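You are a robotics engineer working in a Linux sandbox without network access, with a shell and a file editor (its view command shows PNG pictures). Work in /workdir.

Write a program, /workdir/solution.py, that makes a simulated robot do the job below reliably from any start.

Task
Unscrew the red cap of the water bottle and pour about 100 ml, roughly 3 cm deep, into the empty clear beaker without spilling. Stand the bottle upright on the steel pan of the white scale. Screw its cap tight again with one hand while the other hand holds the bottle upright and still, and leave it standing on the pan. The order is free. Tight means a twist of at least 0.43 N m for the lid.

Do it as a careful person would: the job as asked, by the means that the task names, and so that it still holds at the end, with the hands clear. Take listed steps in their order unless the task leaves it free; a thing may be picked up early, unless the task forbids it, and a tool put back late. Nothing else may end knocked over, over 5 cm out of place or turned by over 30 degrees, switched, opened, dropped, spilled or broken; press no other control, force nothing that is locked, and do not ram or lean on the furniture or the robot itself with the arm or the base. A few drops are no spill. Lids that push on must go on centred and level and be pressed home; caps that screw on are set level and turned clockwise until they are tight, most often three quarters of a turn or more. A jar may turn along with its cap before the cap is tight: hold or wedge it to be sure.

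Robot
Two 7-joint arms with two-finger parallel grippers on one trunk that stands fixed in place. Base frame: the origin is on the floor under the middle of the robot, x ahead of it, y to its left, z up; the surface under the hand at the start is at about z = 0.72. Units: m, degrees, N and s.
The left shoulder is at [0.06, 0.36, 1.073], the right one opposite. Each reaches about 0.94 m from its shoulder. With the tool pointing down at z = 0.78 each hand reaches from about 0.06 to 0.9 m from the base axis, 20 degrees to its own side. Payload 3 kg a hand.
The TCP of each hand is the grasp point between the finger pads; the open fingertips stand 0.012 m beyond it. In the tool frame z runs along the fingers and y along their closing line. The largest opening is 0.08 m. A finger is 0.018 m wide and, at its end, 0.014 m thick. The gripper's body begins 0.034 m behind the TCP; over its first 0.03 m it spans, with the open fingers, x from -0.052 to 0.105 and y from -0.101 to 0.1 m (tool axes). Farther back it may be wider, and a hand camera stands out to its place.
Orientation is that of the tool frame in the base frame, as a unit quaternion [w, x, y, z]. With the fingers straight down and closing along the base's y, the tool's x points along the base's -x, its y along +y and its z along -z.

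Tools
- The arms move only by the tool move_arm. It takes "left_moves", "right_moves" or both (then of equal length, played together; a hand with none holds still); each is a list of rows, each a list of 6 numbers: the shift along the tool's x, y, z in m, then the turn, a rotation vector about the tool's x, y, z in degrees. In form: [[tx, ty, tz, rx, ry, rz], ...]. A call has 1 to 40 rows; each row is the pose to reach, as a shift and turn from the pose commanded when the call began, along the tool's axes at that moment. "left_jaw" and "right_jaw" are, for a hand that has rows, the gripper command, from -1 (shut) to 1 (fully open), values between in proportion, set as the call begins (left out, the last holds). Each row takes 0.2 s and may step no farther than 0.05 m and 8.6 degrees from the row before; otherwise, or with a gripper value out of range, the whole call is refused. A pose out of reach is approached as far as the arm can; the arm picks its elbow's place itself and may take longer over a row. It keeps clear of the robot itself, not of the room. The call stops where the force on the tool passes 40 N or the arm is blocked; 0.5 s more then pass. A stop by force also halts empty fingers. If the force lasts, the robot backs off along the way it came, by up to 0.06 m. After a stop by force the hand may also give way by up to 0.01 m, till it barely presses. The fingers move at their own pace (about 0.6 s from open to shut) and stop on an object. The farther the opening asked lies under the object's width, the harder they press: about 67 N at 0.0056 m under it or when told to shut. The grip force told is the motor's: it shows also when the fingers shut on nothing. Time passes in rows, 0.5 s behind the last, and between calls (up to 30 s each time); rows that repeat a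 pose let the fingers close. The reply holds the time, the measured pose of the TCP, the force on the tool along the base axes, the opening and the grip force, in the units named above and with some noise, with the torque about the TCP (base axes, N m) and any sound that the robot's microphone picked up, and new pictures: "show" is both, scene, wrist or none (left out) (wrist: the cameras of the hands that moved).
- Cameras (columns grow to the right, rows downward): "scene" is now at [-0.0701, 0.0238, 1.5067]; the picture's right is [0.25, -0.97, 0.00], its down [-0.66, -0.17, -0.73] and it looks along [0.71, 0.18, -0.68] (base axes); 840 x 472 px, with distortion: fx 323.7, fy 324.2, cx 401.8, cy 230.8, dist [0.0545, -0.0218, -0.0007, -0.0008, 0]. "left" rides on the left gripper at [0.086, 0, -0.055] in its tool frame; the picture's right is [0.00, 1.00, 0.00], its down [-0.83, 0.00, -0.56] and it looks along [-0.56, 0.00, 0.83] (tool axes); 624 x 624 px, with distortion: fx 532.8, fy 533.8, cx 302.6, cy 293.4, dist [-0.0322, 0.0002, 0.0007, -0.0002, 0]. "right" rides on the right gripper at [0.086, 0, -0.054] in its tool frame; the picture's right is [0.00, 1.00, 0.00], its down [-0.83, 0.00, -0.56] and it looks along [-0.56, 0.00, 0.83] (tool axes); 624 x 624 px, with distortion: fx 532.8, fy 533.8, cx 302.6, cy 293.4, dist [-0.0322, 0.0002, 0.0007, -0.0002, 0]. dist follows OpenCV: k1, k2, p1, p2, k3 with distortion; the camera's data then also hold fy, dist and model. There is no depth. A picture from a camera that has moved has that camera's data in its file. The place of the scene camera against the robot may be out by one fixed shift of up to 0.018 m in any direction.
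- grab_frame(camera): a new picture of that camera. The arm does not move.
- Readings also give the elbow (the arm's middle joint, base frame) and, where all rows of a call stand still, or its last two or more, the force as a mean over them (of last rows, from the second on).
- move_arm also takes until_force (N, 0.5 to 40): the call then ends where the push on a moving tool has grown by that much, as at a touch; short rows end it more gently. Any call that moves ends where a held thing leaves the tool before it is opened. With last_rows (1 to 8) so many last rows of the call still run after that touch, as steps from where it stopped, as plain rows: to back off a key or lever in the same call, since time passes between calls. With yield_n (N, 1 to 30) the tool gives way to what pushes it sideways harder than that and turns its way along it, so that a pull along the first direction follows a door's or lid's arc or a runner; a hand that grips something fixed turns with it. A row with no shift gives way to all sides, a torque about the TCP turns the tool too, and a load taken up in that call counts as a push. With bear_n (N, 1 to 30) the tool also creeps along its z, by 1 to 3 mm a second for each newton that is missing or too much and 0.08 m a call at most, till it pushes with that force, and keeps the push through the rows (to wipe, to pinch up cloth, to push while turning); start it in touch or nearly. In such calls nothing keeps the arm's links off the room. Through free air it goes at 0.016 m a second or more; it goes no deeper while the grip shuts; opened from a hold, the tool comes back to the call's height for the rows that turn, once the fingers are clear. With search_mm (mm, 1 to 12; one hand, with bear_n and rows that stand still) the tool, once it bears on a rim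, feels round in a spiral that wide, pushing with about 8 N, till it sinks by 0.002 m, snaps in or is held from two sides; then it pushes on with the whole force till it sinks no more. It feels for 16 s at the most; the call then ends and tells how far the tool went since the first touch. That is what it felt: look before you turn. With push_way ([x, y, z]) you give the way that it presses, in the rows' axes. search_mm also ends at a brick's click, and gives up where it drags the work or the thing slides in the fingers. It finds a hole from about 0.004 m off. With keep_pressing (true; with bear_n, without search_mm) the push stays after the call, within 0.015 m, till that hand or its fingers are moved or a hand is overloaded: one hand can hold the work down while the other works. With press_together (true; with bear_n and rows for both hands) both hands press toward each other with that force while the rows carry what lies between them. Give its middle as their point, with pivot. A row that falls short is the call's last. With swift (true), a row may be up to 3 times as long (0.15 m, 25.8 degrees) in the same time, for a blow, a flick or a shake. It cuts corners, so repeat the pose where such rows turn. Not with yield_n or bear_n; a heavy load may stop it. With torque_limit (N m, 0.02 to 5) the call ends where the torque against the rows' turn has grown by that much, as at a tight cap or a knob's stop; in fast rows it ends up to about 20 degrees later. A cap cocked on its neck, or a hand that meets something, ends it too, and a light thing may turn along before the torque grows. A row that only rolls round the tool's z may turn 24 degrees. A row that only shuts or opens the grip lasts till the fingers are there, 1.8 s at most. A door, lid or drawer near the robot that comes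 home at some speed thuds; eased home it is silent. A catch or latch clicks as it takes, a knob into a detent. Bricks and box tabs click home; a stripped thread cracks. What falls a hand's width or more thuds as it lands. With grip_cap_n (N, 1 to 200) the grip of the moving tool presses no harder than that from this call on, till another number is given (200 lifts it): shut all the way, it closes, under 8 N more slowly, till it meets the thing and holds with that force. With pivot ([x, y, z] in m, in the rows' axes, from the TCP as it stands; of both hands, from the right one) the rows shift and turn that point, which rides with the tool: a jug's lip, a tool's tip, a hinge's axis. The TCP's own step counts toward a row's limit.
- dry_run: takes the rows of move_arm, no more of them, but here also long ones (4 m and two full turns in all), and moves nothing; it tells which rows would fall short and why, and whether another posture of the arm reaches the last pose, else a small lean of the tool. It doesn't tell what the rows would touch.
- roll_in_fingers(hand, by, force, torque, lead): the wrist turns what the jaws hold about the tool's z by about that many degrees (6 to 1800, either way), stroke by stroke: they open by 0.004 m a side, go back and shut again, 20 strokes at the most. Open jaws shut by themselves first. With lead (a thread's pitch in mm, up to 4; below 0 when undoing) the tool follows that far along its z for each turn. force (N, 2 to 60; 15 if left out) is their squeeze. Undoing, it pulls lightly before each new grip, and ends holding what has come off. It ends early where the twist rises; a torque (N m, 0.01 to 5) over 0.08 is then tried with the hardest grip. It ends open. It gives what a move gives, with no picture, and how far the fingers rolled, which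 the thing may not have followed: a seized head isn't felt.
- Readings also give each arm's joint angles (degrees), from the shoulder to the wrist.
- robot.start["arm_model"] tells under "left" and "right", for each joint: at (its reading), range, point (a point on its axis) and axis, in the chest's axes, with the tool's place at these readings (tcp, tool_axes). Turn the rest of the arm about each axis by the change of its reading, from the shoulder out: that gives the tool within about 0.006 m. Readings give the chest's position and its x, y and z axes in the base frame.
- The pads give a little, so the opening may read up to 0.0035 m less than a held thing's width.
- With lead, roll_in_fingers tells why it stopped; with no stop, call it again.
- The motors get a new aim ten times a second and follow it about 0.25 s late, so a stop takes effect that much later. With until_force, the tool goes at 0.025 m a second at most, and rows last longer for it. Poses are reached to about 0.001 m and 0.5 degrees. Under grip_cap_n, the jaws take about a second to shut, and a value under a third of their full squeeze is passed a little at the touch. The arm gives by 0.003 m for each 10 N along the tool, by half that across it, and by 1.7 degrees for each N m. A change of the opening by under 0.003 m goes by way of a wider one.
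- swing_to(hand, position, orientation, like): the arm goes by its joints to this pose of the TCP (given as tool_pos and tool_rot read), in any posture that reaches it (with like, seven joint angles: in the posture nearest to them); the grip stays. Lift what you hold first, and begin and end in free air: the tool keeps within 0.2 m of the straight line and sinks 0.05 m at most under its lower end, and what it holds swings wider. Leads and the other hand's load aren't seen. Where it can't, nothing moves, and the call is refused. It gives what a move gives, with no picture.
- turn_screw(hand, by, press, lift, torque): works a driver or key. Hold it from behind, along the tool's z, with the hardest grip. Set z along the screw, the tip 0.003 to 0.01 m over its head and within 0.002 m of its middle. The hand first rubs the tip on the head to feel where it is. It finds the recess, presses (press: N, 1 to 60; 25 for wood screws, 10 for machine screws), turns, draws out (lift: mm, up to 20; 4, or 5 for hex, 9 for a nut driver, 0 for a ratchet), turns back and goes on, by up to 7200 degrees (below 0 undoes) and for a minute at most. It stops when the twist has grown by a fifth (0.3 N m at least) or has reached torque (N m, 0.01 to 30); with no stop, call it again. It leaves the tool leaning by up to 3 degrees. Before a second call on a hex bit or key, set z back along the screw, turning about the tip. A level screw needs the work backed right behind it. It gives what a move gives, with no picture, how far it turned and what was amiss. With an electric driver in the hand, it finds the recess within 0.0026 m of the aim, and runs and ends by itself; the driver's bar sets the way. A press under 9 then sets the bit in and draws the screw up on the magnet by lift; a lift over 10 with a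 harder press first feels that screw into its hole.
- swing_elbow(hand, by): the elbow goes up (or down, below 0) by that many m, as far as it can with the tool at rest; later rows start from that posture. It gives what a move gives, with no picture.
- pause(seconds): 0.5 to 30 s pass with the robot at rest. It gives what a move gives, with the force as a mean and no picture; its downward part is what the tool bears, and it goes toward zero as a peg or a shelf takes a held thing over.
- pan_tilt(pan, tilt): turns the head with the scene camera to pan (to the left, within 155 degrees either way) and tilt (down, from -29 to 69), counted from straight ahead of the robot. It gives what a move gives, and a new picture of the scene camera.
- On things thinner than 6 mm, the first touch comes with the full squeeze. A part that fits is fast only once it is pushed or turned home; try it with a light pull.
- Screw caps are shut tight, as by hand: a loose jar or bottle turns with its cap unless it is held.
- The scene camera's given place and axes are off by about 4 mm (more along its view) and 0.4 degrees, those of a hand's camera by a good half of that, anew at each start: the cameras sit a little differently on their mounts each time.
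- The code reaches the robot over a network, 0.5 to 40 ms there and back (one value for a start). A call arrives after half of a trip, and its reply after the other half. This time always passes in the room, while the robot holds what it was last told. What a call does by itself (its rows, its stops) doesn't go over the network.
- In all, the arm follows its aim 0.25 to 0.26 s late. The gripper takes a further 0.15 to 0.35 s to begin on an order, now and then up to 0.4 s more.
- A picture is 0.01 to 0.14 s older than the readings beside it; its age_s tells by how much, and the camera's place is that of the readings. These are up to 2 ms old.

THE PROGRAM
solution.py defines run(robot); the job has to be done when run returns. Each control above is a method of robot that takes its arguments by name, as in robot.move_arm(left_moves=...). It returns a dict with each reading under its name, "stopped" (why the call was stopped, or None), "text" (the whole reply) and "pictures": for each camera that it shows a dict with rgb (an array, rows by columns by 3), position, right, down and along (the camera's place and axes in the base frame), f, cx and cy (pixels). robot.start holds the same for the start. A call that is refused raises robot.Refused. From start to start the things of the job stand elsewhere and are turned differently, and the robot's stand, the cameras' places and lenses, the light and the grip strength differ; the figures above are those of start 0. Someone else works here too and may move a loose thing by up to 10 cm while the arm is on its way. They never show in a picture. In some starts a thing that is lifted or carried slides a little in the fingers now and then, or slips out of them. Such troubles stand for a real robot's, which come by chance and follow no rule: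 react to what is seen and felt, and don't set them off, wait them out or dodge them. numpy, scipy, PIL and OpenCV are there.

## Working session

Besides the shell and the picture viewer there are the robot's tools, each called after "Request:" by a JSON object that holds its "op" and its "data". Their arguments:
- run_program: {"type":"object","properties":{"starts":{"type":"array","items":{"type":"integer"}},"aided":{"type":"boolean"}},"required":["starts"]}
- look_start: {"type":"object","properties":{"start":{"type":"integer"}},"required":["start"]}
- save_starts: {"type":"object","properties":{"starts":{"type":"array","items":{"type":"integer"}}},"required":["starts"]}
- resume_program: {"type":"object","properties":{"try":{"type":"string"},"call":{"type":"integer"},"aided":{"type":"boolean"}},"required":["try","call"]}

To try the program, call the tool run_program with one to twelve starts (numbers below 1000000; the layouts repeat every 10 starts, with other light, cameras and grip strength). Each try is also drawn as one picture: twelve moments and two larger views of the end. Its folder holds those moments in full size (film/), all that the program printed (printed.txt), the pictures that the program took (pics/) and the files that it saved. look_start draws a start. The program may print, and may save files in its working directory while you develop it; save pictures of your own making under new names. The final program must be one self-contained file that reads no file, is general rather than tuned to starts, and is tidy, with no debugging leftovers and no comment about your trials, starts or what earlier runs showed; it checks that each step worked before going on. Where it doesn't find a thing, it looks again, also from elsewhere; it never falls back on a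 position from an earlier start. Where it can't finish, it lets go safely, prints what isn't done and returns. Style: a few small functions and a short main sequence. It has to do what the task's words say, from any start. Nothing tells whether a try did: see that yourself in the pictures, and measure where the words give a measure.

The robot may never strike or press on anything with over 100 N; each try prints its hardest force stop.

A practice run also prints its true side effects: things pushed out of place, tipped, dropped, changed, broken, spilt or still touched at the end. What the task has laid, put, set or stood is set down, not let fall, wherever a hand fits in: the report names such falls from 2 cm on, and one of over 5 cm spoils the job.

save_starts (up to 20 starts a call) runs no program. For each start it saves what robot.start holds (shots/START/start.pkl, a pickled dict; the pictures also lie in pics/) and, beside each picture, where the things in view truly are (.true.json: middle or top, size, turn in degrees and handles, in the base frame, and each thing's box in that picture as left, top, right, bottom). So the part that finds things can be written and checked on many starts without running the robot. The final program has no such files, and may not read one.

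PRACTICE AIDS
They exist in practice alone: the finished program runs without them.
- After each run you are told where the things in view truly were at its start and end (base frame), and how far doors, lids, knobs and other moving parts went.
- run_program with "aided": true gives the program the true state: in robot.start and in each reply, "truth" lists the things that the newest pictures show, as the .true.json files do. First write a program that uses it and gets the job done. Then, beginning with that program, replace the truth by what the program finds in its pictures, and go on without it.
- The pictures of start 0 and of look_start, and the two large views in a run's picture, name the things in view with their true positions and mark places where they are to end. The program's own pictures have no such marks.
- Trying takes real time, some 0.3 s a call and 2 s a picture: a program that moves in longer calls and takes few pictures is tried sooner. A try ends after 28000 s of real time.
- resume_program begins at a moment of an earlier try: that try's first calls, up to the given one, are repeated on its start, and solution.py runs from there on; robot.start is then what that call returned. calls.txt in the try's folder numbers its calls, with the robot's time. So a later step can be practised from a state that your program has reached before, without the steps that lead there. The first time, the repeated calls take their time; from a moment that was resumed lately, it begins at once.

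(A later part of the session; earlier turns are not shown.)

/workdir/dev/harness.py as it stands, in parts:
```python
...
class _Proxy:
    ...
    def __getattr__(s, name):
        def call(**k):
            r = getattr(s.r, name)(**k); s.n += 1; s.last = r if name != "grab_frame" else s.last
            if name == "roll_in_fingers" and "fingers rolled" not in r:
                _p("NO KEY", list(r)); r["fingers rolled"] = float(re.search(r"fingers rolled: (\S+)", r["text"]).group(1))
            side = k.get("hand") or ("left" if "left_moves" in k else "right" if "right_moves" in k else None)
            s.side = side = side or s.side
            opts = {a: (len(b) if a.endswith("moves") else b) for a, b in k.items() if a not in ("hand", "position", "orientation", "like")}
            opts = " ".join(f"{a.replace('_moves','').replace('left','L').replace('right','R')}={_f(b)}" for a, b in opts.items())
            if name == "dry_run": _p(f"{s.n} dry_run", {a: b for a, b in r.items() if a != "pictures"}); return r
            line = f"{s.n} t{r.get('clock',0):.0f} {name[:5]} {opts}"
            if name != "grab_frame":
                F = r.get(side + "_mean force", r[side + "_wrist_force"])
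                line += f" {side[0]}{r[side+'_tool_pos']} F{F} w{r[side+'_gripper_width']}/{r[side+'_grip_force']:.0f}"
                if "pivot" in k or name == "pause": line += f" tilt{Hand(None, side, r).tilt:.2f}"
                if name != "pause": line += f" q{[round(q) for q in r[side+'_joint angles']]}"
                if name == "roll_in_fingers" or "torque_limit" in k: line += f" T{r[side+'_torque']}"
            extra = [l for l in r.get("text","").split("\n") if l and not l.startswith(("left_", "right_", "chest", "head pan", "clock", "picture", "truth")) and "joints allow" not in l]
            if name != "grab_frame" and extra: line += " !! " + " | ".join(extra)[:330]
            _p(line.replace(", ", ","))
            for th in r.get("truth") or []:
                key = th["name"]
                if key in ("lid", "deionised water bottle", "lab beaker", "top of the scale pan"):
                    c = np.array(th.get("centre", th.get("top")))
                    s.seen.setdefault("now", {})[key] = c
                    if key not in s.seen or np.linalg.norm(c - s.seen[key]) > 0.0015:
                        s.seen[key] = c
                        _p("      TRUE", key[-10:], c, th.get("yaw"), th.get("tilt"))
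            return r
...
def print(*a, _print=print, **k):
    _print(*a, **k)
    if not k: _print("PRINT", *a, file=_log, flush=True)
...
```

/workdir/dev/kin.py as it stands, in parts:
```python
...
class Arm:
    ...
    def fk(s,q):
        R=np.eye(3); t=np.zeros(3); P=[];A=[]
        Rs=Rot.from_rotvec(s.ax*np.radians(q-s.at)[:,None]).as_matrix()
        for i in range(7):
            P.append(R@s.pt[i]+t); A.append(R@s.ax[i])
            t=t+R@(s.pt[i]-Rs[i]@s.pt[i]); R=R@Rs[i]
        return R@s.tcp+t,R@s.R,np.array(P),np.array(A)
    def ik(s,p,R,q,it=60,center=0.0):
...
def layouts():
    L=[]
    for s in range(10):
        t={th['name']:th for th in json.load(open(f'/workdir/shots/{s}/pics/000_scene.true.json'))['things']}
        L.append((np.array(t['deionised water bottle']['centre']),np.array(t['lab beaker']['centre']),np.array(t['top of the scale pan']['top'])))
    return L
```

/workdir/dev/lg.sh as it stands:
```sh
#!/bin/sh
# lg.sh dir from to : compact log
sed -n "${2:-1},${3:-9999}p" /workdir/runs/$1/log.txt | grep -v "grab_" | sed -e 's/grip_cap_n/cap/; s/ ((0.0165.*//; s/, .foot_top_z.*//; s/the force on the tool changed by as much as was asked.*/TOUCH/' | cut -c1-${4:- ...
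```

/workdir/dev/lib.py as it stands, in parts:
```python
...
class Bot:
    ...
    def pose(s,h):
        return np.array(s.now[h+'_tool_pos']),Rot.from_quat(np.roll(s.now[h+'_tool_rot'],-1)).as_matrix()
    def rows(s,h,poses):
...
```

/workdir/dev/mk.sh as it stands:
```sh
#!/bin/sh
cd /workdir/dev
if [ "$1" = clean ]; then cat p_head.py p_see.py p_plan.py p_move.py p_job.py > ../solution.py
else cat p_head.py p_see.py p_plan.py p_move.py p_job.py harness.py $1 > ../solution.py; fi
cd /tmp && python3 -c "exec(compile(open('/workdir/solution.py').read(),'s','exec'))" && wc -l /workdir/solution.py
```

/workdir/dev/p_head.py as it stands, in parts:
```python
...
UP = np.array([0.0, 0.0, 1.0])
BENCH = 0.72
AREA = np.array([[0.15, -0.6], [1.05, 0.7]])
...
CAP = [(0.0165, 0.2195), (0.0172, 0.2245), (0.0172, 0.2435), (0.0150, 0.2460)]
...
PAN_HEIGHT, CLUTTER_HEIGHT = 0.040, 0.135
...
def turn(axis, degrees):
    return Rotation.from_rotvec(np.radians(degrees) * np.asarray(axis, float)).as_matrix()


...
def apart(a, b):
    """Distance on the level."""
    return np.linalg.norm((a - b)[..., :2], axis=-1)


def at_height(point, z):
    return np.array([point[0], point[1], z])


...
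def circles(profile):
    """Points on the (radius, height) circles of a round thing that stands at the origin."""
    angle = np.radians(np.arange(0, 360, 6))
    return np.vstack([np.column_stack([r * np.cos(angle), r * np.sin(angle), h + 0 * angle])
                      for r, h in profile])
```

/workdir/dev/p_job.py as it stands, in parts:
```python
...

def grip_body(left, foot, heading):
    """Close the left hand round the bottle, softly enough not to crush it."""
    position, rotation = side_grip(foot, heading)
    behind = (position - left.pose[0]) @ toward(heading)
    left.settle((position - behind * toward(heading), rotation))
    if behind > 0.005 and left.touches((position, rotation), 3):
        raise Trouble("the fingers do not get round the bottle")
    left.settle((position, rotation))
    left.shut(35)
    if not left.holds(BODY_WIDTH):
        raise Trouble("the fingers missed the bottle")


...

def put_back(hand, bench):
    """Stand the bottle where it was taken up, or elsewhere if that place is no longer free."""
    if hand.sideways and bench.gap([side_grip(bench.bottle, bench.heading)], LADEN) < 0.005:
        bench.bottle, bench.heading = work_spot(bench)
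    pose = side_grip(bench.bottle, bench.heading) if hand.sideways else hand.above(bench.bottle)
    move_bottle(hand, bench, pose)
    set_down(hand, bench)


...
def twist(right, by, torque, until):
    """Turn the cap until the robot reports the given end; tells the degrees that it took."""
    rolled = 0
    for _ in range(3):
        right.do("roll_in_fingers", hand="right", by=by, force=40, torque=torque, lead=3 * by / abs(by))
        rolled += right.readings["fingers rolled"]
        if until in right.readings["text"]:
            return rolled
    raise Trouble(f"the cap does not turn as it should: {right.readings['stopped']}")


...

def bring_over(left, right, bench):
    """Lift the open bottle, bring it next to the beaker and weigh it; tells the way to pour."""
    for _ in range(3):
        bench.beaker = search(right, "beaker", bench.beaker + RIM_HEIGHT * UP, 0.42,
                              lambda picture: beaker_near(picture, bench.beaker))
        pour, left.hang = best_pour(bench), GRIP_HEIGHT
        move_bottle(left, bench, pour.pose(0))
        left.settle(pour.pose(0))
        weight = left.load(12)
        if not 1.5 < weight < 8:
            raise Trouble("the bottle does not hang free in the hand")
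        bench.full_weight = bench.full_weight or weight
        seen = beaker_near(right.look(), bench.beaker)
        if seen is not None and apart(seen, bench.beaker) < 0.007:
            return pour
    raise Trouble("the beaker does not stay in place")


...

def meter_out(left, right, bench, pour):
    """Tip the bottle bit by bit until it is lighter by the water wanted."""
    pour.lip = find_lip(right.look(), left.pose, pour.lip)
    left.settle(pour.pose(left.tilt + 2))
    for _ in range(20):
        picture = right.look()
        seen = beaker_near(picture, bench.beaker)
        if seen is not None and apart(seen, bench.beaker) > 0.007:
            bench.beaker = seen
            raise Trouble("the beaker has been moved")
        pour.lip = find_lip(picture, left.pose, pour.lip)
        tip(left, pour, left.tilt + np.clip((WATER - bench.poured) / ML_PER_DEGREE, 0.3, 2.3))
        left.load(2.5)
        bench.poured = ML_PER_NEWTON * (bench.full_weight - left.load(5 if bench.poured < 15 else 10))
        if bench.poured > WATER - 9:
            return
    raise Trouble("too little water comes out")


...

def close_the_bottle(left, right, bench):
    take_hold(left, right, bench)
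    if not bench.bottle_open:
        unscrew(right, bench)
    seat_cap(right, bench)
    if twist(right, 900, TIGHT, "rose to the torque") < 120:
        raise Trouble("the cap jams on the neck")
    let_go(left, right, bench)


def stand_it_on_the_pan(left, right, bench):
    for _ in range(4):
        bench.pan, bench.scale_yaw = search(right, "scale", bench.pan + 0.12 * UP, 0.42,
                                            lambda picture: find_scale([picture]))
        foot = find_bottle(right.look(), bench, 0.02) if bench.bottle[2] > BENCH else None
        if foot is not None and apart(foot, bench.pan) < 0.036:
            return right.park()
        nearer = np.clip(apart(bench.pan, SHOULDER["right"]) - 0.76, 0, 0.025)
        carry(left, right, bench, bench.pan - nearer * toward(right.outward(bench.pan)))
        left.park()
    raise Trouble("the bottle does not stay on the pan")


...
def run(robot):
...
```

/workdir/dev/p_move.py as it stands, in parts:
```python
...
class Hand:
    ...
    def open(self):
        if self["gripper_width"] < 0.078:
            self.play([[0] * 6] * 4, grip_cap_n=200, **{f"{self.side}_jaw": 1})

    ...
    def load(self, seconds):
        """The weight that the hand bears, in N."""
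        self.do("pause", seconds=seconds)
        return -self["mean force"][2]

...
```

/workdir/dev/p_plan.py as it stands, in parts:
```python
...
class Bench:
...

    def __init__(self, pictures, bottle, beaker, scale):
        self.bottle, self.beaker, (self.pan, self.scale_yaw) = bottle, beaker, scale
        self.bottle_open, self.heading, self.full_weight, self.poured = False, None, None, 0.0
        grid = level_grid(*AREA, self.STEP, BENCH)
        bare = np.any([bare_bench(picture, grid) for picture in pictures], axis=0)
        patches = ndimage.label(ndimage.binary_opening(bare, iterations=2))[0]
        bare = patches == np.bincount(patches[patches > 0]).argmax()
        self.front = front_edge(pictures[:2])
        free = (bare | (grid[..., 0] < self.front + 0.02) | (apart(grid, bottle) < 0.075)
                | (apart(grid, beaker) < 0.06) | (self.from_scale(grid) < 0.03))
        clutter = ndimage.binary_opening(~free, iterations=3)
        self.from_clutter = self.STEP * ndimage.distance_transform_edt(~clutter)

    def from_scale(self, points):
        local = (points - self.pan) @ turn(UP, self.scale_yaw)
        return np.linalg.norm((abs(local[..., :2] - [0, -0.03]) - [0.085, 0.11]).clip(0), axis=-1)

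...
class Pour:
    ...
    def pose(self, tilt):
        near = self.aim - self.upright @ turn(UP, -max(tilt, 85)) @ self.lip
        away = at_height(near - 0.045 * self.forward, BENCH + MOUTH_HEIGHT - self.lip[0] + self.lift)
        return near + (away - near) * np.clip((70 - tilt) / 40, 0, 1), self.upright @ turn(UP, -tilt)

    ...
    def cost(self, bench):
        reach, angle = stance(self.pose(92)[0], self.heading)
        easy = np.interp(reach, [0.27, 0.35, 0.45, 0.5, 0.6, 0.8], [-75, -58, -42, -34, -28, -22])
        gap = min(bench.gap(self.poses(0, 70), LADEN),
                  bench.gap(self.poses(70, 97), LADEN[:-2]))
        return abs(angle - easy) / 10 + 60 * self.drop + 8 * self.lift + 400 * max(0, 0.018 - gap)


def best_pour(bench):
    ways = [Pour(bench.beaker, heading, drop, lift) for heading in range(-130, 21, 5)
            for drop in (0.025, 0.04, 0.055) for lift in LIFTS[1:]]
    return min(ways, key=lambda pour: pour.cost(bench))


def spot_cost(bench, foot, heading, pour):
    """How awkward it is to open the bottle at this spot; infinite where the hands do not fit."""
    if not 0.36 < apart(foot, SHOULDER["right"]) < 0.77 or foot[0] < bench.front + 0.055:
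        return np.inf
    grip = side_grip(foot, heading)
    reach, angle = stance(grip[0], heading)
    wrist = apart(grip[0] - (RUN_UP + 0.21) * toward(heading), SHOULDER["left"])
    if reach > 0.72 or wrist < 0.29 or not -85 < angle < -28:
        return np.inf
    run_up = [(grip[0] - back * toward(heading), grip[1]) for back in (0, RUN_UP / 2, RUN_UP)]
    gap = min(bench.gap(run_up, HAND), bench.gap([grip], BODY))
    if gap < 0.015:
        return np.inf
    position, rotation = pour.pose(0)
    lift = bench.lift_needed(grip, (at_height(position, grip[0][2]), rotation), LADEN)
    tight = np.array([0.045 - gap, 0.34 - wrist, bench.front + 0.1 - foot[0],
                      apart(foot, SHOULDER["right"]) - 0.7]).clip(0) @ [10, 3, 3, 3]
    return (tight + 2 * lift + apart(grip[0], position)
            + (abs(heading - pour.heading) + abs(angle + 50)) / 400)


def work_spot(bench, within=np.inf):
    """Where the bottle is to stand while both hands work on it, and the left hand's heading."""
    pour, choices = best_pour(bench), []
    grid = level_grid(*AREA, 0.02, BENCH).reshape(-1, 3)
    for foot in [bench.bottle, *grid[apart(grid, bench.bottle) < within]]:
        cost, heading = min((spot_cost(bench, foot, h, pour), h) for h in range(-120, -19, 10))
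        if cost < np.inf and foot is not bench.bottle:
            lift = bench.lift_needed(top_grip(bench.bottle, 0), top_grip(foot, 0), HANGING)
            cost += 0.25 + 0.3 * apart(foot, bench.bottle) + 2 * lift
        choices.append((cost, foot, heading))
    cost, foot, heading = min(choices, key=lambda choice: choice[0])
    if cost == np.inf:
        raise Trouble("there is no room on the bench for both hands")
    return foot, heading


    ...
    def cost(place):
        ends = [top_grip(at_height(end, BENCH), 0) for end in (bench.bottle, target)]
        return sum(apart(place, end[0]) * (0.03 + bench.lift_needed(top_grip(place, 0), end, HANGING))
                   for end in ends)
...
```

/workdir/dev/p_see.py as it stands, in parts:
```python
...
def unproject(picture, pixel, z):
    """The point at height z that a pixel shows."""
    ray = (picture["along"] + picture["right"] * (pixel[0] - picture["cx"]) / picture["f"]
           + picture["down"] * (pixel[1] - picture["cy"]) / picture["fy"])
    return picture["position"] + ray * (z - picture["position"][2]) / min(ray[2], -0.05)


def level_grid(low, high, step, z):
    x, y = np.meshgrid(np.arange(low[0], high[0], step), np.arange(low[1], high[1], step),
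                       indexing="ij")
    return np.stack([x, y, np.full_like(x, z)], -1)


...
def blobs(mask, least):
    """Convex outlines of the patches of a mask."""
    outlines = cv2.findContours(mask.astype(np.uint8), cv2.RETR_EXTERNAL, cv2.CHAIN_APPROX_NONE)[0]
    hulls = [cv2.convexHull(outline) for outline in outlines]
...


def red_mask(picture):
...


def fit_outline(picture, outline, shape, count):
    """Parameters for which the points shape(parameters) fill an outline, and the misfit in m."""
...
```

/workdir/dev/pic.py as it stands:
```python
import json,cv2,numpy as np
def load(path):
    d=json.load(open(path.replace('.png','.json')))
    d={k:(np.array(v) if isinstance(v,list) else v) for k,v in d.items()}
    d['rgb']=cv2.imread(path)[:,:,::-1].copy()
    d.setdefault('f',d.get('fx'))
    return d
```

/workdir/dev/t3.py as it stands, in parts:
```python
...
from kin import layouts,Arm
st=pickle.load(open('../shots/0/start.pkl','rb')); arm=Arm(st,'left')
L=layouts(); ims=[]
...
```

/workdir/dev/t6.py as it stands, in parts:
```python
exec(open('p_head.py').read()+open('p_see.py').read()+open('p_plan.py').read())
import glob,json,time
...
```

```bash
cd /workdir/dev; cat > mock.py <<'E'
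"""Kinematic mock: checks code paths, row limits and reach. Perception after the survey is faked."""
import sys,pickle,time
from kin import layouts,Arm
src=''.join(open(f).read() for f in ('p_head.py','p_see.py','p_plan.py','p_move.py','p_job.py'))
exec(compile(src,'sol','exec'))
np.set_printoptions(precision=3,suppress=True)
st=pickle.load(open('../shots/0/start.pkl','rb'))
_beaker,_scale,_caps=find_beaker,find_scale,find_caps
class Refused(Exception): pass
class Mock:
    Refused=Refused
    def __init__(s,layout,events=(),ik=True,verbose=False,things=None):
        s.pics=pickle.load(open(f'../data/four{layout}.pkl','rb'))[0][:4]
        B,K,P=things or layouts()[layout]
        s.B,s.K,s.P=at_height(B,BENCH),at_height(K,BENCH),P; s.yaw=_scale(s.pics[::-1])[1]
        s.arm={h:Arm(st,h) for h in ('left','right')}; s.q={h:np.array(st[h+'_joint angles']) for h in s.arm}
        s.pose={h:s.arm[h].fk(s.q[h])[:2] for h in s.arm}
        s.w={h:0.08 for h in s.arm}; s.f={h:0 for h in s.arm}; s.open=False; s.held={}; s.t=0; s.ml=0; s.n=0; s.events=dict(events); s.ik=ik; s.v=verbose; s.notes=[]
        s.start=s.reply(); s.looks=0
    def reply(s,stopped=None,**k):
        r=dict(stopped=stopped,text=str(stopped),**k)
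        for h in s.arm:
            p,R=s.pose[h]
            r.update({h+'_tool_pos':list(p),h+'_tool_rot':list(np.roll(Rotation.from_matrix(R).as_quat(),1)),h+'_gripper_width':s.w[h],h+'_grip_force':s.f[h],h+'_joint angles':list(s.q[h]),
              h+'_mean force':[0,0,-(3.22-s.ml/102)*(h in s.held)+np.random.randn()*.04]})
        return r
    def put(s,h,p,R):
        if s.ik:
            q,e=s.arm[h].ik(p,R,s.q[h],it=8,center=20); 
            if e>0.002: q,e=s.arm[h].ik(p,R,q,it=30)
            s.q[h]=q
            if e>0.002:
                s.notes.append(f'short {h} {s.where()} {p} e={e:.3f} q={q.round()}'); p,R=s.arm[h].fk(q)[:2]
        s.pose[h]=(p,R)
    def where(s):
        f=sys._getframe(); n=[]
        while f:
            if f.f_code.co_filename=='sol': n.append(f.f_code.co_name)
            f=f.f_back
        return '/'.join(x for x in n[::-1] if x not in('run','persist','do','play','go','<lambda>'))
    def event(s):
        w=s.where()
        for k in list(s.events):
            if k in w: s.events.pop(k)(s); print('   event at',w)
    def foot(s,h):
        p,R=s.pose[h]; return p+R@s.held[h]
    def move_arm(s,until_force=None,pivot=None,**k):
        s.event()
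        h='left' if 'left_moves' in k else 'right'; rows=np.array(k[h+'_moves']); p0,R0=s.pose[h]
        assert 1<=len(rows)<=40,len(rows)
        pv=np.zeros(3) if pivot is None else np.array(pivot); last=(p0,R0); way=[]
        for row in rows:
            R=R0@Rotation.from_rotvec(row[3:],degrees=True).as_matrix(); p=p0+R0@(row[:3]+pv)-R@pv
            d=Rotation.from_matrix(last[1].T@R).as_rotvec(degrees=True)
            if np.linalg.norm(p-last[0])>0.05 or np.linalg.norm(d)>(24 if np.linalg.norm(d[:2])<.01 and np.linalg.norm(p-last[0])<1e-6 else 8.6): raise Refused(f'row {d} {p-last[0]} in {s.where()}')
            last=(p,R); way.append(last)
        s.t+=0.2*len(rows)+0.5; stop=None
        jaw=k.get(h+'_jaw')
        if jaw==1:
            s.w[h]=0.08; s.f[h]=0; s.held.pop(h,None)
        if jaw==-1:
            s.t+=1.6; s.f[h]=k['grip_cap_n']; side=R0[2,2]>-.5
            ok=apart(p0,s.B)<0.012; s.w[h]=(0.069 if side else 0.034) if ok else 0
            if ok: s.held[h]=R0.T@(s.B-p0)
        for p,R in way:
            s.put(h,p,R)
            if h in s.held:
                f=s.foot(h); g=BENCH+(PAN_HEIGHT if apart(f,s.P)<0.08 else 0)
                if R[2,0]>-.5 and R[2,2]>-.5 and R[2,0]<.5: s.ml=max(s.ml,27*(np.degrees(np.arccos(R[2,0]))-88.2))
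                if until_force and f[2]<g: s.pose[h]=(p+(g-f[2])*UP,R); s.B=s.foot(h); stop='touch'; break
                s.B=f
                if s.events.get('SLIP') and s.events['SLIP'] in s.where() and f[2]>g+0.015:
                    s.events.pop('SLIP'); s.held.pop(h); s.w[h]=0; s.B=at_height(f,g); stop='left the tool'; break
            elif h=='right' and s.open and until_force and s.w[h]<.04 and p[2]<(BENCH+.238 if apart(p,s.B)<.01 else BENCH+.012): stop='touch'; break
        if s.v: print(f'{s.t:.0f}',h,s.where(),s.pose[h][0],s.q[h].round(),stop or '')
        return s.reply(stop)
    def swing_to(s,hand,position,orientation,like):
        s.event(); s.t+=3; R=Rotation.from_quat(np.roll(orientation,-1)).as_matrix()
        q,e=s.arm[hand].ik(np.array(position),R,like,it=100,center=20)
        if e>0.003: raise Refused('swing')
        s.q[hand]=q; s.pose[hand]=(np.array(position),R); return s.reply()
    def pause(s,seconds): s.event(); s.t+=seconds+.5; return s.reply()
    def roll_in_fingers(s,hand,by,force,torque,lead):
        s.t+=26; s.held.pop('right',None); s.open=by<0; p,R=s.pose[hand]
        a=(-195 if by<0 else 9)-s.q[hand][6]; s.q[hand][6]+=a; s.pose[hand]=(p,R@turn(UP,a))
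        if by>0: s.w[hand]=.052; s.f[hand]=0
        return s.reply('it has come off' if by<0 else 'rose to the torque',**{'fingers rolled':s.events.pop('ROLLED',261) if by>0 else -360})
    def grab_frame(s,camera):
        s.event(); s.looks+=1
        return {'pictures':{camera:s.pics[s.looks-1] if s.looks<=4 else {'fake':1}}}
def go(m):
    global find_beaker,find_scale,find_caps,find_ring,find_lip
    find_beaker=lambda pics,*a: m.K.copy()
    find_scale=lambda pics: (m.P.copy(),m.yaw)
    find_caps=lambda p,floor=BENCH: [] if m.open or abs(m.B[2]-floor)>.01 else [at_height(m.B,floor)]
    def find_ring(p,ring,ways,reach):
        d=at_height(m.B-ring.mean(0),0); return d if abs(d).max()<reach else None
    find_lip=lambda p,pose,lip: lip
    t=time.time(); run(m)
    print(f'   t={m.t:.0f} ml={m.ml:.0f} off={apart(m.B,m.P):.3f} z={m.B[2]:.3f} open={m.open} w={m.w} cpu={time.time()-t:.0f}')
    seen=set()
    for n in m.notes:
        k=n.split()[2]
        if k not in seen: seen.add(k); print('   ',n)
def mv(name,d): return lambda s: setattr(s,name,getattr(s,name)+[*d,0])
if __name__=='__main__':
    if sys.argv[1]=='all':
        for l in map(int,sys.argv[2:]): print('layout',l); go(Mock(l))
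    if sys.argv[1]=='v': go(Mock(int(sys.argv[2]),verbose=True))
    if sys.argv[1]=='ev':
        EV=[{'carry/grip_cap':mv('B',(.05,.06))},{'come_beside/swing':mv('B',(.0,.08))},{'grip_body':mv('B',(.03,-.05))},{'bring_over/move_bottle':mv('K',(-.07,.05))},{'meter_out':mv('K',(.05,.05))},
          {'SLIP':'bring_over'},{'SLIP':'stand_it'},{'SLIP':'put_back'},{'stand_it_on_the_pan/carry/move_bottle':mv('P',(.05,0))},{'stand_it_on_the_pan/carry/set_down':mv('P',(.1,0))},{'ROLLED':40},{'close_the_bottle':mv('B',(.03,-.05))},{'close_the_bottle':mv('B',(.5,-.05))}]
        for i in map(int,sys.argv[2:]): print('event',i,list(EV[i].items())[0][0]); go(Mock(0,EV[i],ik=False))
E
sed -i "s/            if k in w: s.events/            if k in w and k not in('SLIP','ROLLED'): s.events/" mock.py
nproc; export OMP_NUM_THREADS=1 OPENBLAS_NUM_THREADS=1; for a in "0 1 2" "3 4 5" "6 7" "8 9"; do python3 mock.py all $a > "/tmp/mock_${a// /}.txt" 2>&1 & done; wait; cat /tmp/mock_*.txt | cut -c1-220
```

```text
2
layout 0
Done, with 104 ml poured by weight.
   t=313 ml=105 off=0.000 z=0.760 open=False w={'left': 0.08, 'right': 0.08} cpu=9
layout 1
Done, with 96 ml poured by weight.
   t=288 ml=98 off=0.000 z=0.760 open=False w={'left': 0.08, 'right': 0.08} cpu=9
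layout 2
Done, with 95 ml poured by weight.
   t=302 ml=96 off=0.000 z=0.760 open=False w={'left': 0.08, 'right': 0.08} cpu=7
layout 3
Done, with 100 ml poured by weight.
   t=304 ml=93 off=0.000 z=0.760 open=False w={'left': 0.08, 'right': 0.08} cpu=6
layout 4
Done, with 95 ml poured by weight.
   t=279 ml=89 off=0.000 z=0.760 open=False w={'left': 0.08, 'right': 0.08} cpu=9
layout 5
Done, with 95 ml poured by weight.
   t=264 ml=89 off=0.000 z=0.760 open=False w={'left': 0.08, 'right': 0.08} cpu=5
layout 6
Done, with 93 ml poured by weight.
   t=280 ml=89 off=0.000 z=0.760 open=False w={'left': 0.08, 'right': 0.08} cpu=9
layout 7
Done, with 96 ml poured by weight.
   t=301 ml=97 off=0.000 z=0.760 open=False w={'left': 0.08, 'right': 0.08} cpu=10
layout 8
Done, with 99 ml poured by weight.
   t=297 ml=99 off=0.000 z=0.760 open=False w={'left': 0.08, 'right': 0.08} cpu=9
layout 9
Done, with 94 ml poured by weight.
   t=309 ml=94 off=0.000 z=0.760 open=False w={'left': 0.08, 'right': 0.08} cpu=11
```

```bash
cd /workdir/dev; export OMP_NUM_THREADS=1 OPENBLAS_NUM_THREADS=1; python3 mock.py ev 0 1 2 3 4 5 6 > /tmp/a.txt 2>&1 & python3 mock.py ev 7 8 9 10 11 12 > /tmp/b.txt 2>&1; wait; cat /tmp/a.txt /tmp/b.txt | cut -c1-200
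```

```text
event 0 carry/grip_cap
   event at open_the_bottle/take_hold/come_beside/carry/grip_cap
While trying to open the bottle: the fingers missed the cap.
Done, with 105 ml poured by weight.
   t=350 ml=112 off=0.000 z=0.760 open=False w={'left': 0.08, 'right': 0.08} cpu=6
event 1 come_beside/swing
   event at open_the_bottle/take_hold/come_beside/swing/rise
While trying to open the bottle: the bottle has been moved.
Done, with 101 ml poured by weight.
   t=368 ml=105 off=0.000 z=0.760 open=False w={'left': 0.08, 'right': 0.08} cpu=6
event 2 grip_body
   event at open_the_bottle/take_hold/grip_body/touches
While trying to open the bottle: the fingers missed the bottle.
While trying to open the bottle: the bottle has been moved.
Done, with 93 ml poured by weight.
   t=402 ml=91 off=0.000 z=0.760 open=False w={'left': 0.08, 'right': 0.08} cpu=8
event 3 bring_over/move_bottle
   event at pour_the_water/bring_over/move_bottle
Done, with 93 ml poured by weight.
   t=343 ml=94 off=0.000 z=0.760 open=False w={'left': 0.08, 'right': 0.08} cpu=7
event 4 meter_out
   event at pour_the_water/meter_out/look
While trying to pour the water: the beaker has been moved.
Done, with 93 ml poured by weight.
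   t=406 ml=99 off=0.000 z=0.760 open=False w={'left': 0.08, 'right': 0.08} cpu=5
event 5 SLIP
While trying to pour the water: the left arm was stopped: left the tool.
Done, with 93 ml poured by weight.
   t=362 ml=87 off=0.000 z=0.760 open=False w={'left': 0.08, 'right': 0.08} cpu=4
event 6 SLIP
While trying to stand it on the pan: the right arm was stopped: left the tool.
Done, with 94 ml poured by weight.
   t=332 ml=88 off=0.000 z=0.760 open=False w={'left': 0.08, 'right': 0.08} cpu=3
event 7 SLIP
While trying to pour the water: the left arm was stopped: left the tool.
While trying to close the bottle: there is no room on the bench for both hands.
While trying to close the bottle: there is no room on the bench for both hands.
While trying to close the bottle: there is no room on the bench for both hands.
While trying to close the bottle: there is no room on the bench for both hands.
Not done (four tries failed): close the bottle, stand it on the pan
   t=233 ml=99 off=0.216 z=0.720 open=True w={'left': 0.08, 'right': 0.08} cpu=5
event 8 stand_it_on_the_pan/carry/move_bottle
   event at stand_it_on_the_pan/carry/move_bottle
Done, with 103 ml poured by weight.
   t=346 ml=105 off=0.000 z=0.760 open=False w={'left': 0.08, 'right': 0.08} cpu=3
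event 9 stand_it_on_the_pan/carry/set_down
   event at stand_it_on_the_pan/carry/set_down/touches
Done, with 91 ml poured by weight.
   t=347 ml=93 off=0.000 z=0.760 open=False w={'left': 0.08, 'right': 0.08} cpu=3
event 10 ROLLED
While trying to close the bottle: the cap jams on the neck.
Done, with 107 ml poured by weight.
   t=437 ml=100 off=0.000 z=0.760 open=False w={'left': 0.08, 'right': 0.08} cpu=5
event 11 close_the_bottle
   event at close_the_bottle/take_hold/measure_bottle/travel
While trying to close the bottle: the bottle has been moved.
While trying to close the bottle: there is no room on the bench for both hands.
While trying to close the bottle: there is no room on the bench for both hands.
While trying to close the bottle: there is no room on the bench for both hands.
Not done (four tries failed): close the bottle, stand it on the pan
   t=264 ml=91 off=0.246 z=0.720 open=True w={'left': 0.08, 'right': 0.08} cpu=5
event 12 close_the_bottle
   event at close_the_bottle/take_hold/measure_bottle/travel
While trying to close the bottle: the upright bottle is no longer to be seen.
While trying to close the bottle: the upright bottle is no longer to be seen.
While trying to close the bottle: the upright bottle is no longer to be seen.
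While trying to close the bottle: the upright bottle is no longer to be seen.
Not done (four tries failed): close the bottle, stand it on the pan
   t=412 ml=97 off=0.523 z=0.720 open=True w={'left': 0.08, 'right': 0.08} cpu=5
```

```bash
cd /workdir/dev; python3 - <<'E'
def sub(s,a,b):
    assert s.count(a)==1,(a,s.count(a))
    return s.replace(a,b)
s=open('p_plan.py').read()
s=sub(s,''' < 0.77 or foot[0] < bench.front + 0.055:''',''' < 0.77:''')
s=sub(s,'''    grid = level_grid(*AREA, 0.02, BENCH).reshape(-1, 3)
    for foot in [bench.bottle''','''    grid = level_grid((bench.front + 0.055, -0.4), (0.85, 0.45), 0.02, BENCH).reshape(-1, 3)
    for foot in [bench.bottle''')
open('p_plan.py','w').write(s)
E
cat > rnd.py <<'E'
import sys
exec(open('mock.py').read().split("if __name__")[0])
rng=np.random.default_rng(int(sys.argv[1])); _Bench=Bench
for it in range(int(sys.argv[2])):
    l=rng.integers(10); m=Mock(l); b0=_Bench(m.pics,m.B,m.K,(m.P,m.yaw)); f=b0.front
    def clear(p): return b0.from_clutter[tuple(((p[:2]-AREA[0])/b0.STEP).astype(int))]
    while True:
        B=np.array([f+rng.uniform(.06,.45),rng.uniform(-.06,.38),BENCH]); K=np.array([f+rng.uniform(.1,.46),rng.uniform(-.08,.2),BENCH]); P=np.array([f+rng.uniform(.14,.42),rng.uniform(-.3,0),BENCH+PAN_HEIGHT])
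        b0.pan=P; b0.scale_yaw=yaw=rng.uniform(-180,180)
        corners=P+np.array([[x,y,0] for x in(-.085,0,.085) for y in(-.14,-.03,.08)])@turn(UP,yaw).T
        if clear(B)>.06 and clear(K)>.05 and min(map(clear,corners))>0 and corners[:,0].min()>f and apart(B,K)>.15 and b0.from_scale(B)>.07 and b0.from_scale(K)>.06: break
    m.B,m.K,m.P,m.yaw=B,K,P,yaw; b0.bottle,b0.beaker=B.copy(),K.copy()
    Bench=lambda *a: b0
    print('case',it,'layout',l,'front',round(f,2),'B',B[:2],'K',K[:2],'P',P[:2],flush=True)
    p=best_pour(b0); print('   pour',p.heading,p.drop,p.lift,round(p.cost(b0),1))
    go(m)
E
export OMP_NUM_THREADS=1 OPENBLAS_NUM_THREADS=1; python3 mock.py ev 7; nohup python3 rnd.py 1 80 > /tmp/rnd1.txt 2>&1 &
cd /workdir/dev; ./mk.sh
```

```text
event 7 SLIP
While trying to pour the water: the left arm was stopped: left the tool.
Done, with 94 ml poured by weight.
   t=322 ml=92 off=0.000 z=0.760 open=False w={'left': 0.08, 'right': 0.08} cpu=4
953 /workdir/solution.py
```

Request:
{"op": "run_program", "data": {"starts": [33,34,36,37], "aided": true}}

```text
start 33: the program ran to its end; ended at 326 s after 109 calls; force stops 0; side effects: none; picture: runs/026_start33/film.png
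truly, at the start (base frame, m): deionised water bottle middle [0.519, 0.338, 0.841], turned 43.0 degrees; lab beaker middle [0.555, 0.148, 0.767], turned 173.0 degrees; top of the scale pan top [0.701, -0.061, 0.76], turned 111.0 degrees; lid middle [0.519, 0.338, 0.955], turned 43.0 degrees; scale pan middle [0.701, -0.061, 0.757], slid to 0.0002 (shut 0.0, open 0.004); scale tare button middle [0.785, 0.027, 0.759], slid to -0.0 (shut 0.0, open 0.004); counting scale middle [0.729, -0.05, 0.738], turned 111.0 degrees
truly, at the end (base frame, m): deionised water bottle middle [0.703, -0.063, 0.881], turned -4.0 degrees; lab beaker middle [0.555, 0.148, 0.767], turned 173.0 degrees; top of the scale pan top [0.701, -0.061, 0.76], turned 111.0 degrees; lid middle [0.703, -0.063, 0.995], turned -107.0 degrees
truly, parts that move: scale pan slides from 0 (shut) to 4 (open) mm: 0.2 at the start, 0.2 to 0.5 on the way, 0.5 at the end; scale tare button slides from 0 (shut) to 4 (open) mm: -0 at the start, -0 to -0 on the way, -0 at the end
Done, with 103 ml poured by weight.

start 34: the program ran to its end; ended at 298 s after 97 calls; force stops 0; side effects: none; picture: runs/026_start34/film.png
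truly, at the start (base frame, m): deionised water bottle middle [0.484, 0.151, 0.841], turned -57.0 degrees; lab beaker middle [0.447, -0.051, 0.767], turned 105.0 degrees; top of the scale pan top [0.602, -0.196, 0.76], turned 86.0 degrees; lid middle [0.484, 0.151, 0.955], turned -57.0 degrees; relay middle [0.64, 0.429, 0.739], turned -92.0 degrees; scale pan middle [0.602, -0.196, 0.757], slid to 0.0002 (shut 0.0, open 0.004); stock bin middle [0.665, 0.455, 0.782], turned -90.0 degrees; scale tare button middle [0.715, -0.152, 0.759], slid to -0.0 (shut 0.0, open 0.004)
truly, at the end (base frame, m): deionised water bottle middle [0.605, -0.193, 0.881], turned -89.0 degrees; lab beaker middle [0.447, -0.051, 0.767], turned 105.0 degrees; top of the scale pan top [0.602, -0.196, 0.76], turned 86.0 degrees; lid middle [0.605, -0.193, 0.995], turned -173.0 degrees; scale pan middle [0.602, -0.196, 0.757], slid to 0.0005 (shut 0.0, open 0.004)
truly, parts that move: scale pan slides from 0 (shut) to 4 (open) mm: 0.2 at the start, 0.2 to 0.5 on the way, 0.5 at the end; scale tare button slides from 0 (shut) to 4 (open) mm: -0 at the start, -0 to -0 on the way, -0 at the end
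Done, with 107 ml poured by weight.

start 36: the program ran to its end; ended at 322 s after 113 calls; force stops 0; side effects: none; picture: runs/026_start36/film.png
truly, at the start (base frame, m): deionised water bottle middle [0.393, 0.248, 0.841], turned 61.0 degrees; lab beaker middle [0.585, -0.036, 0.767], turned -169.0 degrees; top of the scale pan top [0.547, -0.27, 0.76], turned -90.0 degrees; lid middle [0.393, 0.248, 0.955], turned 61.0 degrees; circuit board middle [0.671, -0.06, 0.784], turned -90.0 degrees; circuit board middle [0.711, -0.06, 0.784], turned -90.0 degrees; circuit board middle [0.751, -0.06, 0.784], turned -90.0 degrees; board rack middle [0.716, -0.06, 0.745], turned -90.0 degrees; scale pan middle [0.547, -0.27, 0.757], slid to 0.0002 (shut 0.0, open 0.004)
truly, at the end (base frame, m): deionised water bottle middle [0.551, -0.273, 0.881], turned -13.0 degrees; lab beaker middle [0.585, -0.036, 0.767], turned -169.0 degrees; top of the scale pan top [0.547, -0.27, 0.76], turned -90.0 degrees; circuit board middle [0.671, -0.06, 0.784], turned -90.0 degrees; lid middle [0.551, -0.273, 0.995], turned -105.0 degrees; circuit board middle [0.711, -0.06, 0.784], turned -90.0 degrees; board rack middle [0.716, -0.06, 0.745], turned -90.0 degrees; circuit board middle [0.751, -0.06, 0.784], turned -90.0 degrees; counting scale middle [0.517, -0.27, 0.738], turned -90.0 degrees; scale pan middle [0.547, -0.27, 0.757], slid to 0.0005 (shut 0.0, open 0.004); scale tare button middle [0.437, -0.322, 0.759], slid to -0.0 (shut 0.0, open 0.004); relay pocket tray middle [0.511, -0.53, 0.726], turned -90.0 degrees; stock bin middle [0.715, 0.355, 0.782], turned -90.0 degrees; relay middle [0.685, 0.383, 0.739], turned -100.0 degrees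; relay middle [0.547, -0.468, 0.738], turned -90.0 degrees; relay middle [0.547, -0.592, 0.738], turned -90.0 degrees
truly, parts that move: scale pan slides from 0 (shut) to 4 (open) mm: 0.2 at the start, 0.2 to 0.5 on the way, 0.5 at the end; scale tare button slides from 0 (shut) to 4 (open) mm: -0 at the start, -0 to -0 on the way, -0 at the end
Done, with 105 ml poured by weight.

start 37: the program ran to its end; ended at 277 s after 123 calls; force stops 0; side effects: none; picture: runs/026_start37/film.png
truly, at the start (base frame, m): deionised water bottle middle [0.549, 0.3, 0.841], turned 138.0 degrees; lab beaker middle [0.544, -0.001, 0.767], turned -172.0 degrees; top of the scale pan top [0.686, -0.294, 0.76], turned -175.0 degrees; lid middle [0.549, 0.3, 0.955], turned 138.0 degrees; scale tare button middle [0.624, -0.189, 0.759], slid to -0.0 (shut 0.0, open 0.004)
truly, at the end (base frame, m): deionised water bottle middle [0.452, 0.099, 0.841], turned 112.0 degrees; lab beaker middle [0.544, -0.001, 0.767], turned -172.0 degrees; top of the scale pan top [0.686, -0.294, 0.76], turned -175.0 degrees; scale tare button middle [0.624, -0.189, 0.759], slid to -0.0 (shut 0.0, open 0.004)
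truly, parts that move: scale tare button slides from 0 (shut) to 4 (open) mm: -0 at the start, -0 to -0 on the way, -0 at the end
While trying to open the bottle: the bottle's neck cannot be made out.
While trying to open the bottle: the bottle's neck cannot be made out.
While trying to open the bottle: the bottle's neck cannot be made out.
While trying to open the bottle: the bottle's neck cannot be made out.
Not done (four tries failed): open the bottle, pour the water, close the bottle, stand it on the pan
```

```bash
cd /workdir; dev/lg.sh 026_start37 1 95 170; grep -c case /tmp/rnd1.txt
```

```text
>> survey left right
1 t3 move_ L=13 l[0.3098,0.26,1.2206] F[-0.38,0.04,0.57] w0.08/0 q[3,-54,11,140,9,93,10]
      TRUE ter bottle [0.549 0.3   0.841] 138.0 0
      TRUE lab beaker [ 0.544 -0.001  0.767] -172.0 0
      TRUE  scale pan [ 0.686 -0.294  0.76 ] -175.0 None
      TRUE lid [0.549 0.3   0.955] 138.0 0
3 t7 move_ R=14 r[0.3093,-0.1603,1.2198] F[-0.29,-0.06,0.91] w0.08/0 q[25,-44,9,135,6,88,31]
5 t11 move_ L=17 l[0.6593,0.4198,1.2195] F[0.2,0.06,0.02] w0.08/0 q[8,8,-15,87,2,86,-97]
7 t15 move_ R=17 r[0.6605,-0.2798,1.2198] F[-0.24,-0.16,0.26] w0.08/0 q[24,9,-19,86,3,86,-84]
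<< survey .
>> persist left right
>> take_hold left right
>> come_beside left right
<< work_spot ([0.451 0.1   0.72 ],-80)
>> carry left right [0.451 0.1   0.72 ]
9 t26 move_ R=19 r[0.3599,-0.5177,1.1198] F[0.61,-0.45,-0.85] w0.08/0 q[1,-44,-24,148,-17,75,-11]
>> measure_bottle left
10 t29 move_ L=15 l[0.5489,0.2995,1.0097] F[0.01,0.03,-0.15] w0.08/0 q[14,-5,-7,134,-1,51,-79]
<< find_bottle [0.5497 0.3003 0.72  ]
12 t33 move_ L=17 l[0.5482,0.3018,1.009] F[-0.09,-0.07,0.09] w0.08/0 q[10,-5,-3,134,0,51,10]
<< find_bottle [0.5491 0.3002 0.72  ]
<< detour [0.451 0.1   0.72 ]
>> grip_cap left [0.5495 0.3    0.72  ]
14 t36 move_ L=9 l[0.5495,0.2996,0.9833] F[0.25,0.05,-0.24] w0.08/0 q[11,-3,-4,136,0,47,-35]
15 t38 move_ L=7 until_force=5 l[0.5495,0.3006,0.9542] F[0.1,0.5,-0.4] w0.08/0 q[11,0,-4,137,0,42,-35]
16 t43 move_ L=9 cap=22 L_jaw=-1 l[0.5493,0.3005,0.9542] F[-0.17,-0.09,-0.04] w0.0335/20 q[11,0,-4,137,0,42,-35]
>> move_bottle left ([0.451 0.1   0.954],arr) ([0.451 0.1   0.954],arr)
17 t48 move_ L=22 l[0.4511,0.0999,0.9738] F[-0.12,-0.2,-3.41] w0.0335/20 q[24,-6,9,141,1,44,-36]
      TRUE ter bottle [0.452 0.099 0.861] 111.0 0
      TRUE lid [0.451 0.1   0.975] 111.0 0
>> set_down left
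18 t51 move_ L=12 until_force=3 l[0.4513,0.1,0.9542] F[-0.8,-0.4,-2.7] w0.0335/20 q[24,-3,9,142,1,41,-35] !! stopped in row 9 (left hand): TOUCH
      TRUE ter bottle [0.452 0.099 0.842] 112.0 0
      TRUE lid [0.451 0.1   0.956] 112.0 0
19 t53 move_ L=4 cap=200 L_jaw=1 l[0.4504,0.0999,0.9543] F[0.16,-0.21,-0.26] w0.0799/0 q[24,-3,9,142,1,41,-35]
      TRUE lid [0.452 0.099 0.955] 112.0 0
20 t54 move_ L=4 l[0.4507,0.0998,1.0089] F[0.1,0.0,0.55] w0.0799/0 q[24,-9,9,139,2,50,-36]
21 t56 move_ L=6 l[0.4506,0.0993,1.1194] F[-0.23,0.02,0.81] w0.0799/0 q[24,-16,9,128,2,67,-37]
22 t59 swing  l[0.4377,0.1781,1.12] F[0.9,-0.4,0.2] w0.0799/0 q[-23,-25,19,158,99,92,46]
23 t60 move_ L=5 l[0.4363,0.1769,1.0395] F[-0.04,0.32,-0.5] w0.0799/0 q[-23,-11,20,159,98,89,32]
<< find_bottle [0.4517 0.102  0.72  ]
25 t63 move_ L=11 l[0.4372,0.1767,0.8304] F[0.2,-0.2,-0.3] w0.0799/0 q[-22,34,18,145,92,80,2]
>> measure_bottle right
26 t68 move_ R=25 r[0.4511,0.0995,1.0086] F[0.18,-0.04,-0.37] w0.08/0 q[33,14,18,111,-5,56,13]
<< find_bottle None
28 t73 move_ R=17 r[0.451,0.1004,1.0091] F[0.19,0.11,0.04] w0.08/0 q[24,15,27,111,-8,56,-75]
<< find_bottle None
>> search right upright bottle [0.4511 0.0999 0.95  ] 0.3
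30 t76 move_ R=15 r[0.4315,-0.0066,1.1307] F[-0.01,0.09,0.35] w0.08/0 q[18,-13,23,124,11,62,-44]
<< find_bottle [0.4532 0.1005 0.72  ]
<< search [0.4532 0.1005 0.72  ]
32 t79 move_ R=13 r[0.4529,0.1002,1.0105] F[-0.27,0.49,-0.53] w0.08/0 q[22,15,29,111,-8,56,16]
<< find_bottle None
34 t83 move_ R=17 r[0.4538,0.101,1.0082] F[-0.08,0.09,0.37] w0.08/0 q[15,17,37,110,-12,57,-72]
<< find_bottle None
>> search right upright bottle [0.4532 0.1005 0.95  ] 0.3
36 t87 move_ R=15 r[0.4336,-0.0064,1.1299] F[0.32,-0.05,0.42] w0.08/0 q[8,-13,32,124,14,62,-46]
<< find_bottle [0.453  0.1004 0.72  ]
<< search [0.453  0.1004 0.72  ]
38 t90 move_ R=13 r[0.4531,0.1016,1.0103] F[0.13,-0.08,-0.33] w0.08/0 q[14,16,38,110,-12,57,18]
<< find_bottle None
40 t94 move_ R=17 r[0.4536,0.1002,1.0084] F[0.31,-0.01,0.63] w0.08/0 q[2,21,52,110,-19,58,-67]
<< find_bottle None
>> search right upright bottle [0.453  0.1004 0.95  ] 0.3
42 t98 move_ R=15 r[0.4327,-0.0071,1.1304] F[0.03,-0.07,0.32] w0.08/0 q[-11,-18,48,124,21,64,-52]
<< find_bottle [0.4531 0.0997 0.72  ]
<< search [0.4531 0.0997 0.72  ]
PRINT While trying to open the bottle: the bottle's neck cannot be made out.
>> let_go left right
44 t102 move_ R=19 r[0.3623,-0.5196,1.122] F[-0.32,-0.36,-0.21] w0.08/0 q[-44,-40,13,147,9,73,-37]
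45 t105 move_ L=11 l[0.4359,0.1783,1.1204] F[-0.29,-0.16,0.24] w0.0799/0 q[-22,-25,18,159,99,92,46]
46 t108 swing  l[0.3597,0.5204,1.1204] F[0.2,-0.9,0.1] w0.0799/0 q[-30,-40,1,148,1,72,-29]
>> take_hold left right
>> come_beside left right
<< work_spot ([0.4531 0.0997 0.72  ],-80)
47 t114 swing  l[0.439,0.1769,1.1201] F[0.0,-1.1,-0.8] w0.0799/0 q[-20,-24,17,158,99,91,45]
48 t115 move_ L=5 l[0.4391,0.1784,1.0396] F[0.06,-0.03,-0.3] w0.0799/0 q[-20,-11,17,158,98,89,32]
<< find_bottle [0.4515 0.1022 0.72  ]
80
```

```bash
cd /workdir/dev; ls ../runs/026_start37/pics/*.png | xargs -n1 basename | head -16 | tr '\n' ' '; cat > t7.py <<'E'
exec(open('p_head.py').read()+open('p_see.py').read())
import sys
from pic import load
ims=[]
for f in sys.argv[1:]:
    p=load(f); m=red_mask(p); im=p['rgb'].copy()
    cap=circles(CAP)
    for o in blobs(m,40):
        guess = at_height(unproject(p, o.mean(0), BENCH + cap[:, 2].mean()), BENCH)
        shift, misfit = fit_outline(p, o, lambda q: cap + guess + [*q, 0], 2)
        print(f[-13:],o.mean(0).round(),(guess[:2]+shift).round(4),round(misfit,4))
        cv2.polylines(im,[o.astype(np.int32)],True,(0,255,0),1)
    ims.append(np.vstack([im,np.dstack([m*255]*3).astype(np.uint8)]))
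cv2.imwrite('/tmp/m.png',cv2.resize(np.hstack(ims)[:,:,::-1],None,fx=.7,fy=.7,interpolation=cv2.INTER_AREA))
E
python3 t7.py $(ls ../runs/026_start37/pics/*_right.png | sed -n 4,6p)
```

```text
000_left.png 000_right.png 000_scene.png 002_left.png 005_right.png 007_left.png 010_right.png 014_left.png 017_left.png 031_left.png 035_right.png 037_right.png 040_right.png 042_right.png 045_right.png 047_right.png 035_right.png [589. 619.] [0.5219 0.3402] 0.0254
035_right.png [292. 338.] [0.4527 0.0986] 0.0027
037_right.png [302. 331.] [0.4523 0.0993] 0.0025
040_right.png [187. 530.] [0.5396 0.294 ] 0.0776
040_right.png [298. 298.] [0.4532 0.1005] 0.0015xargs: basename: terminated by signal 13
```

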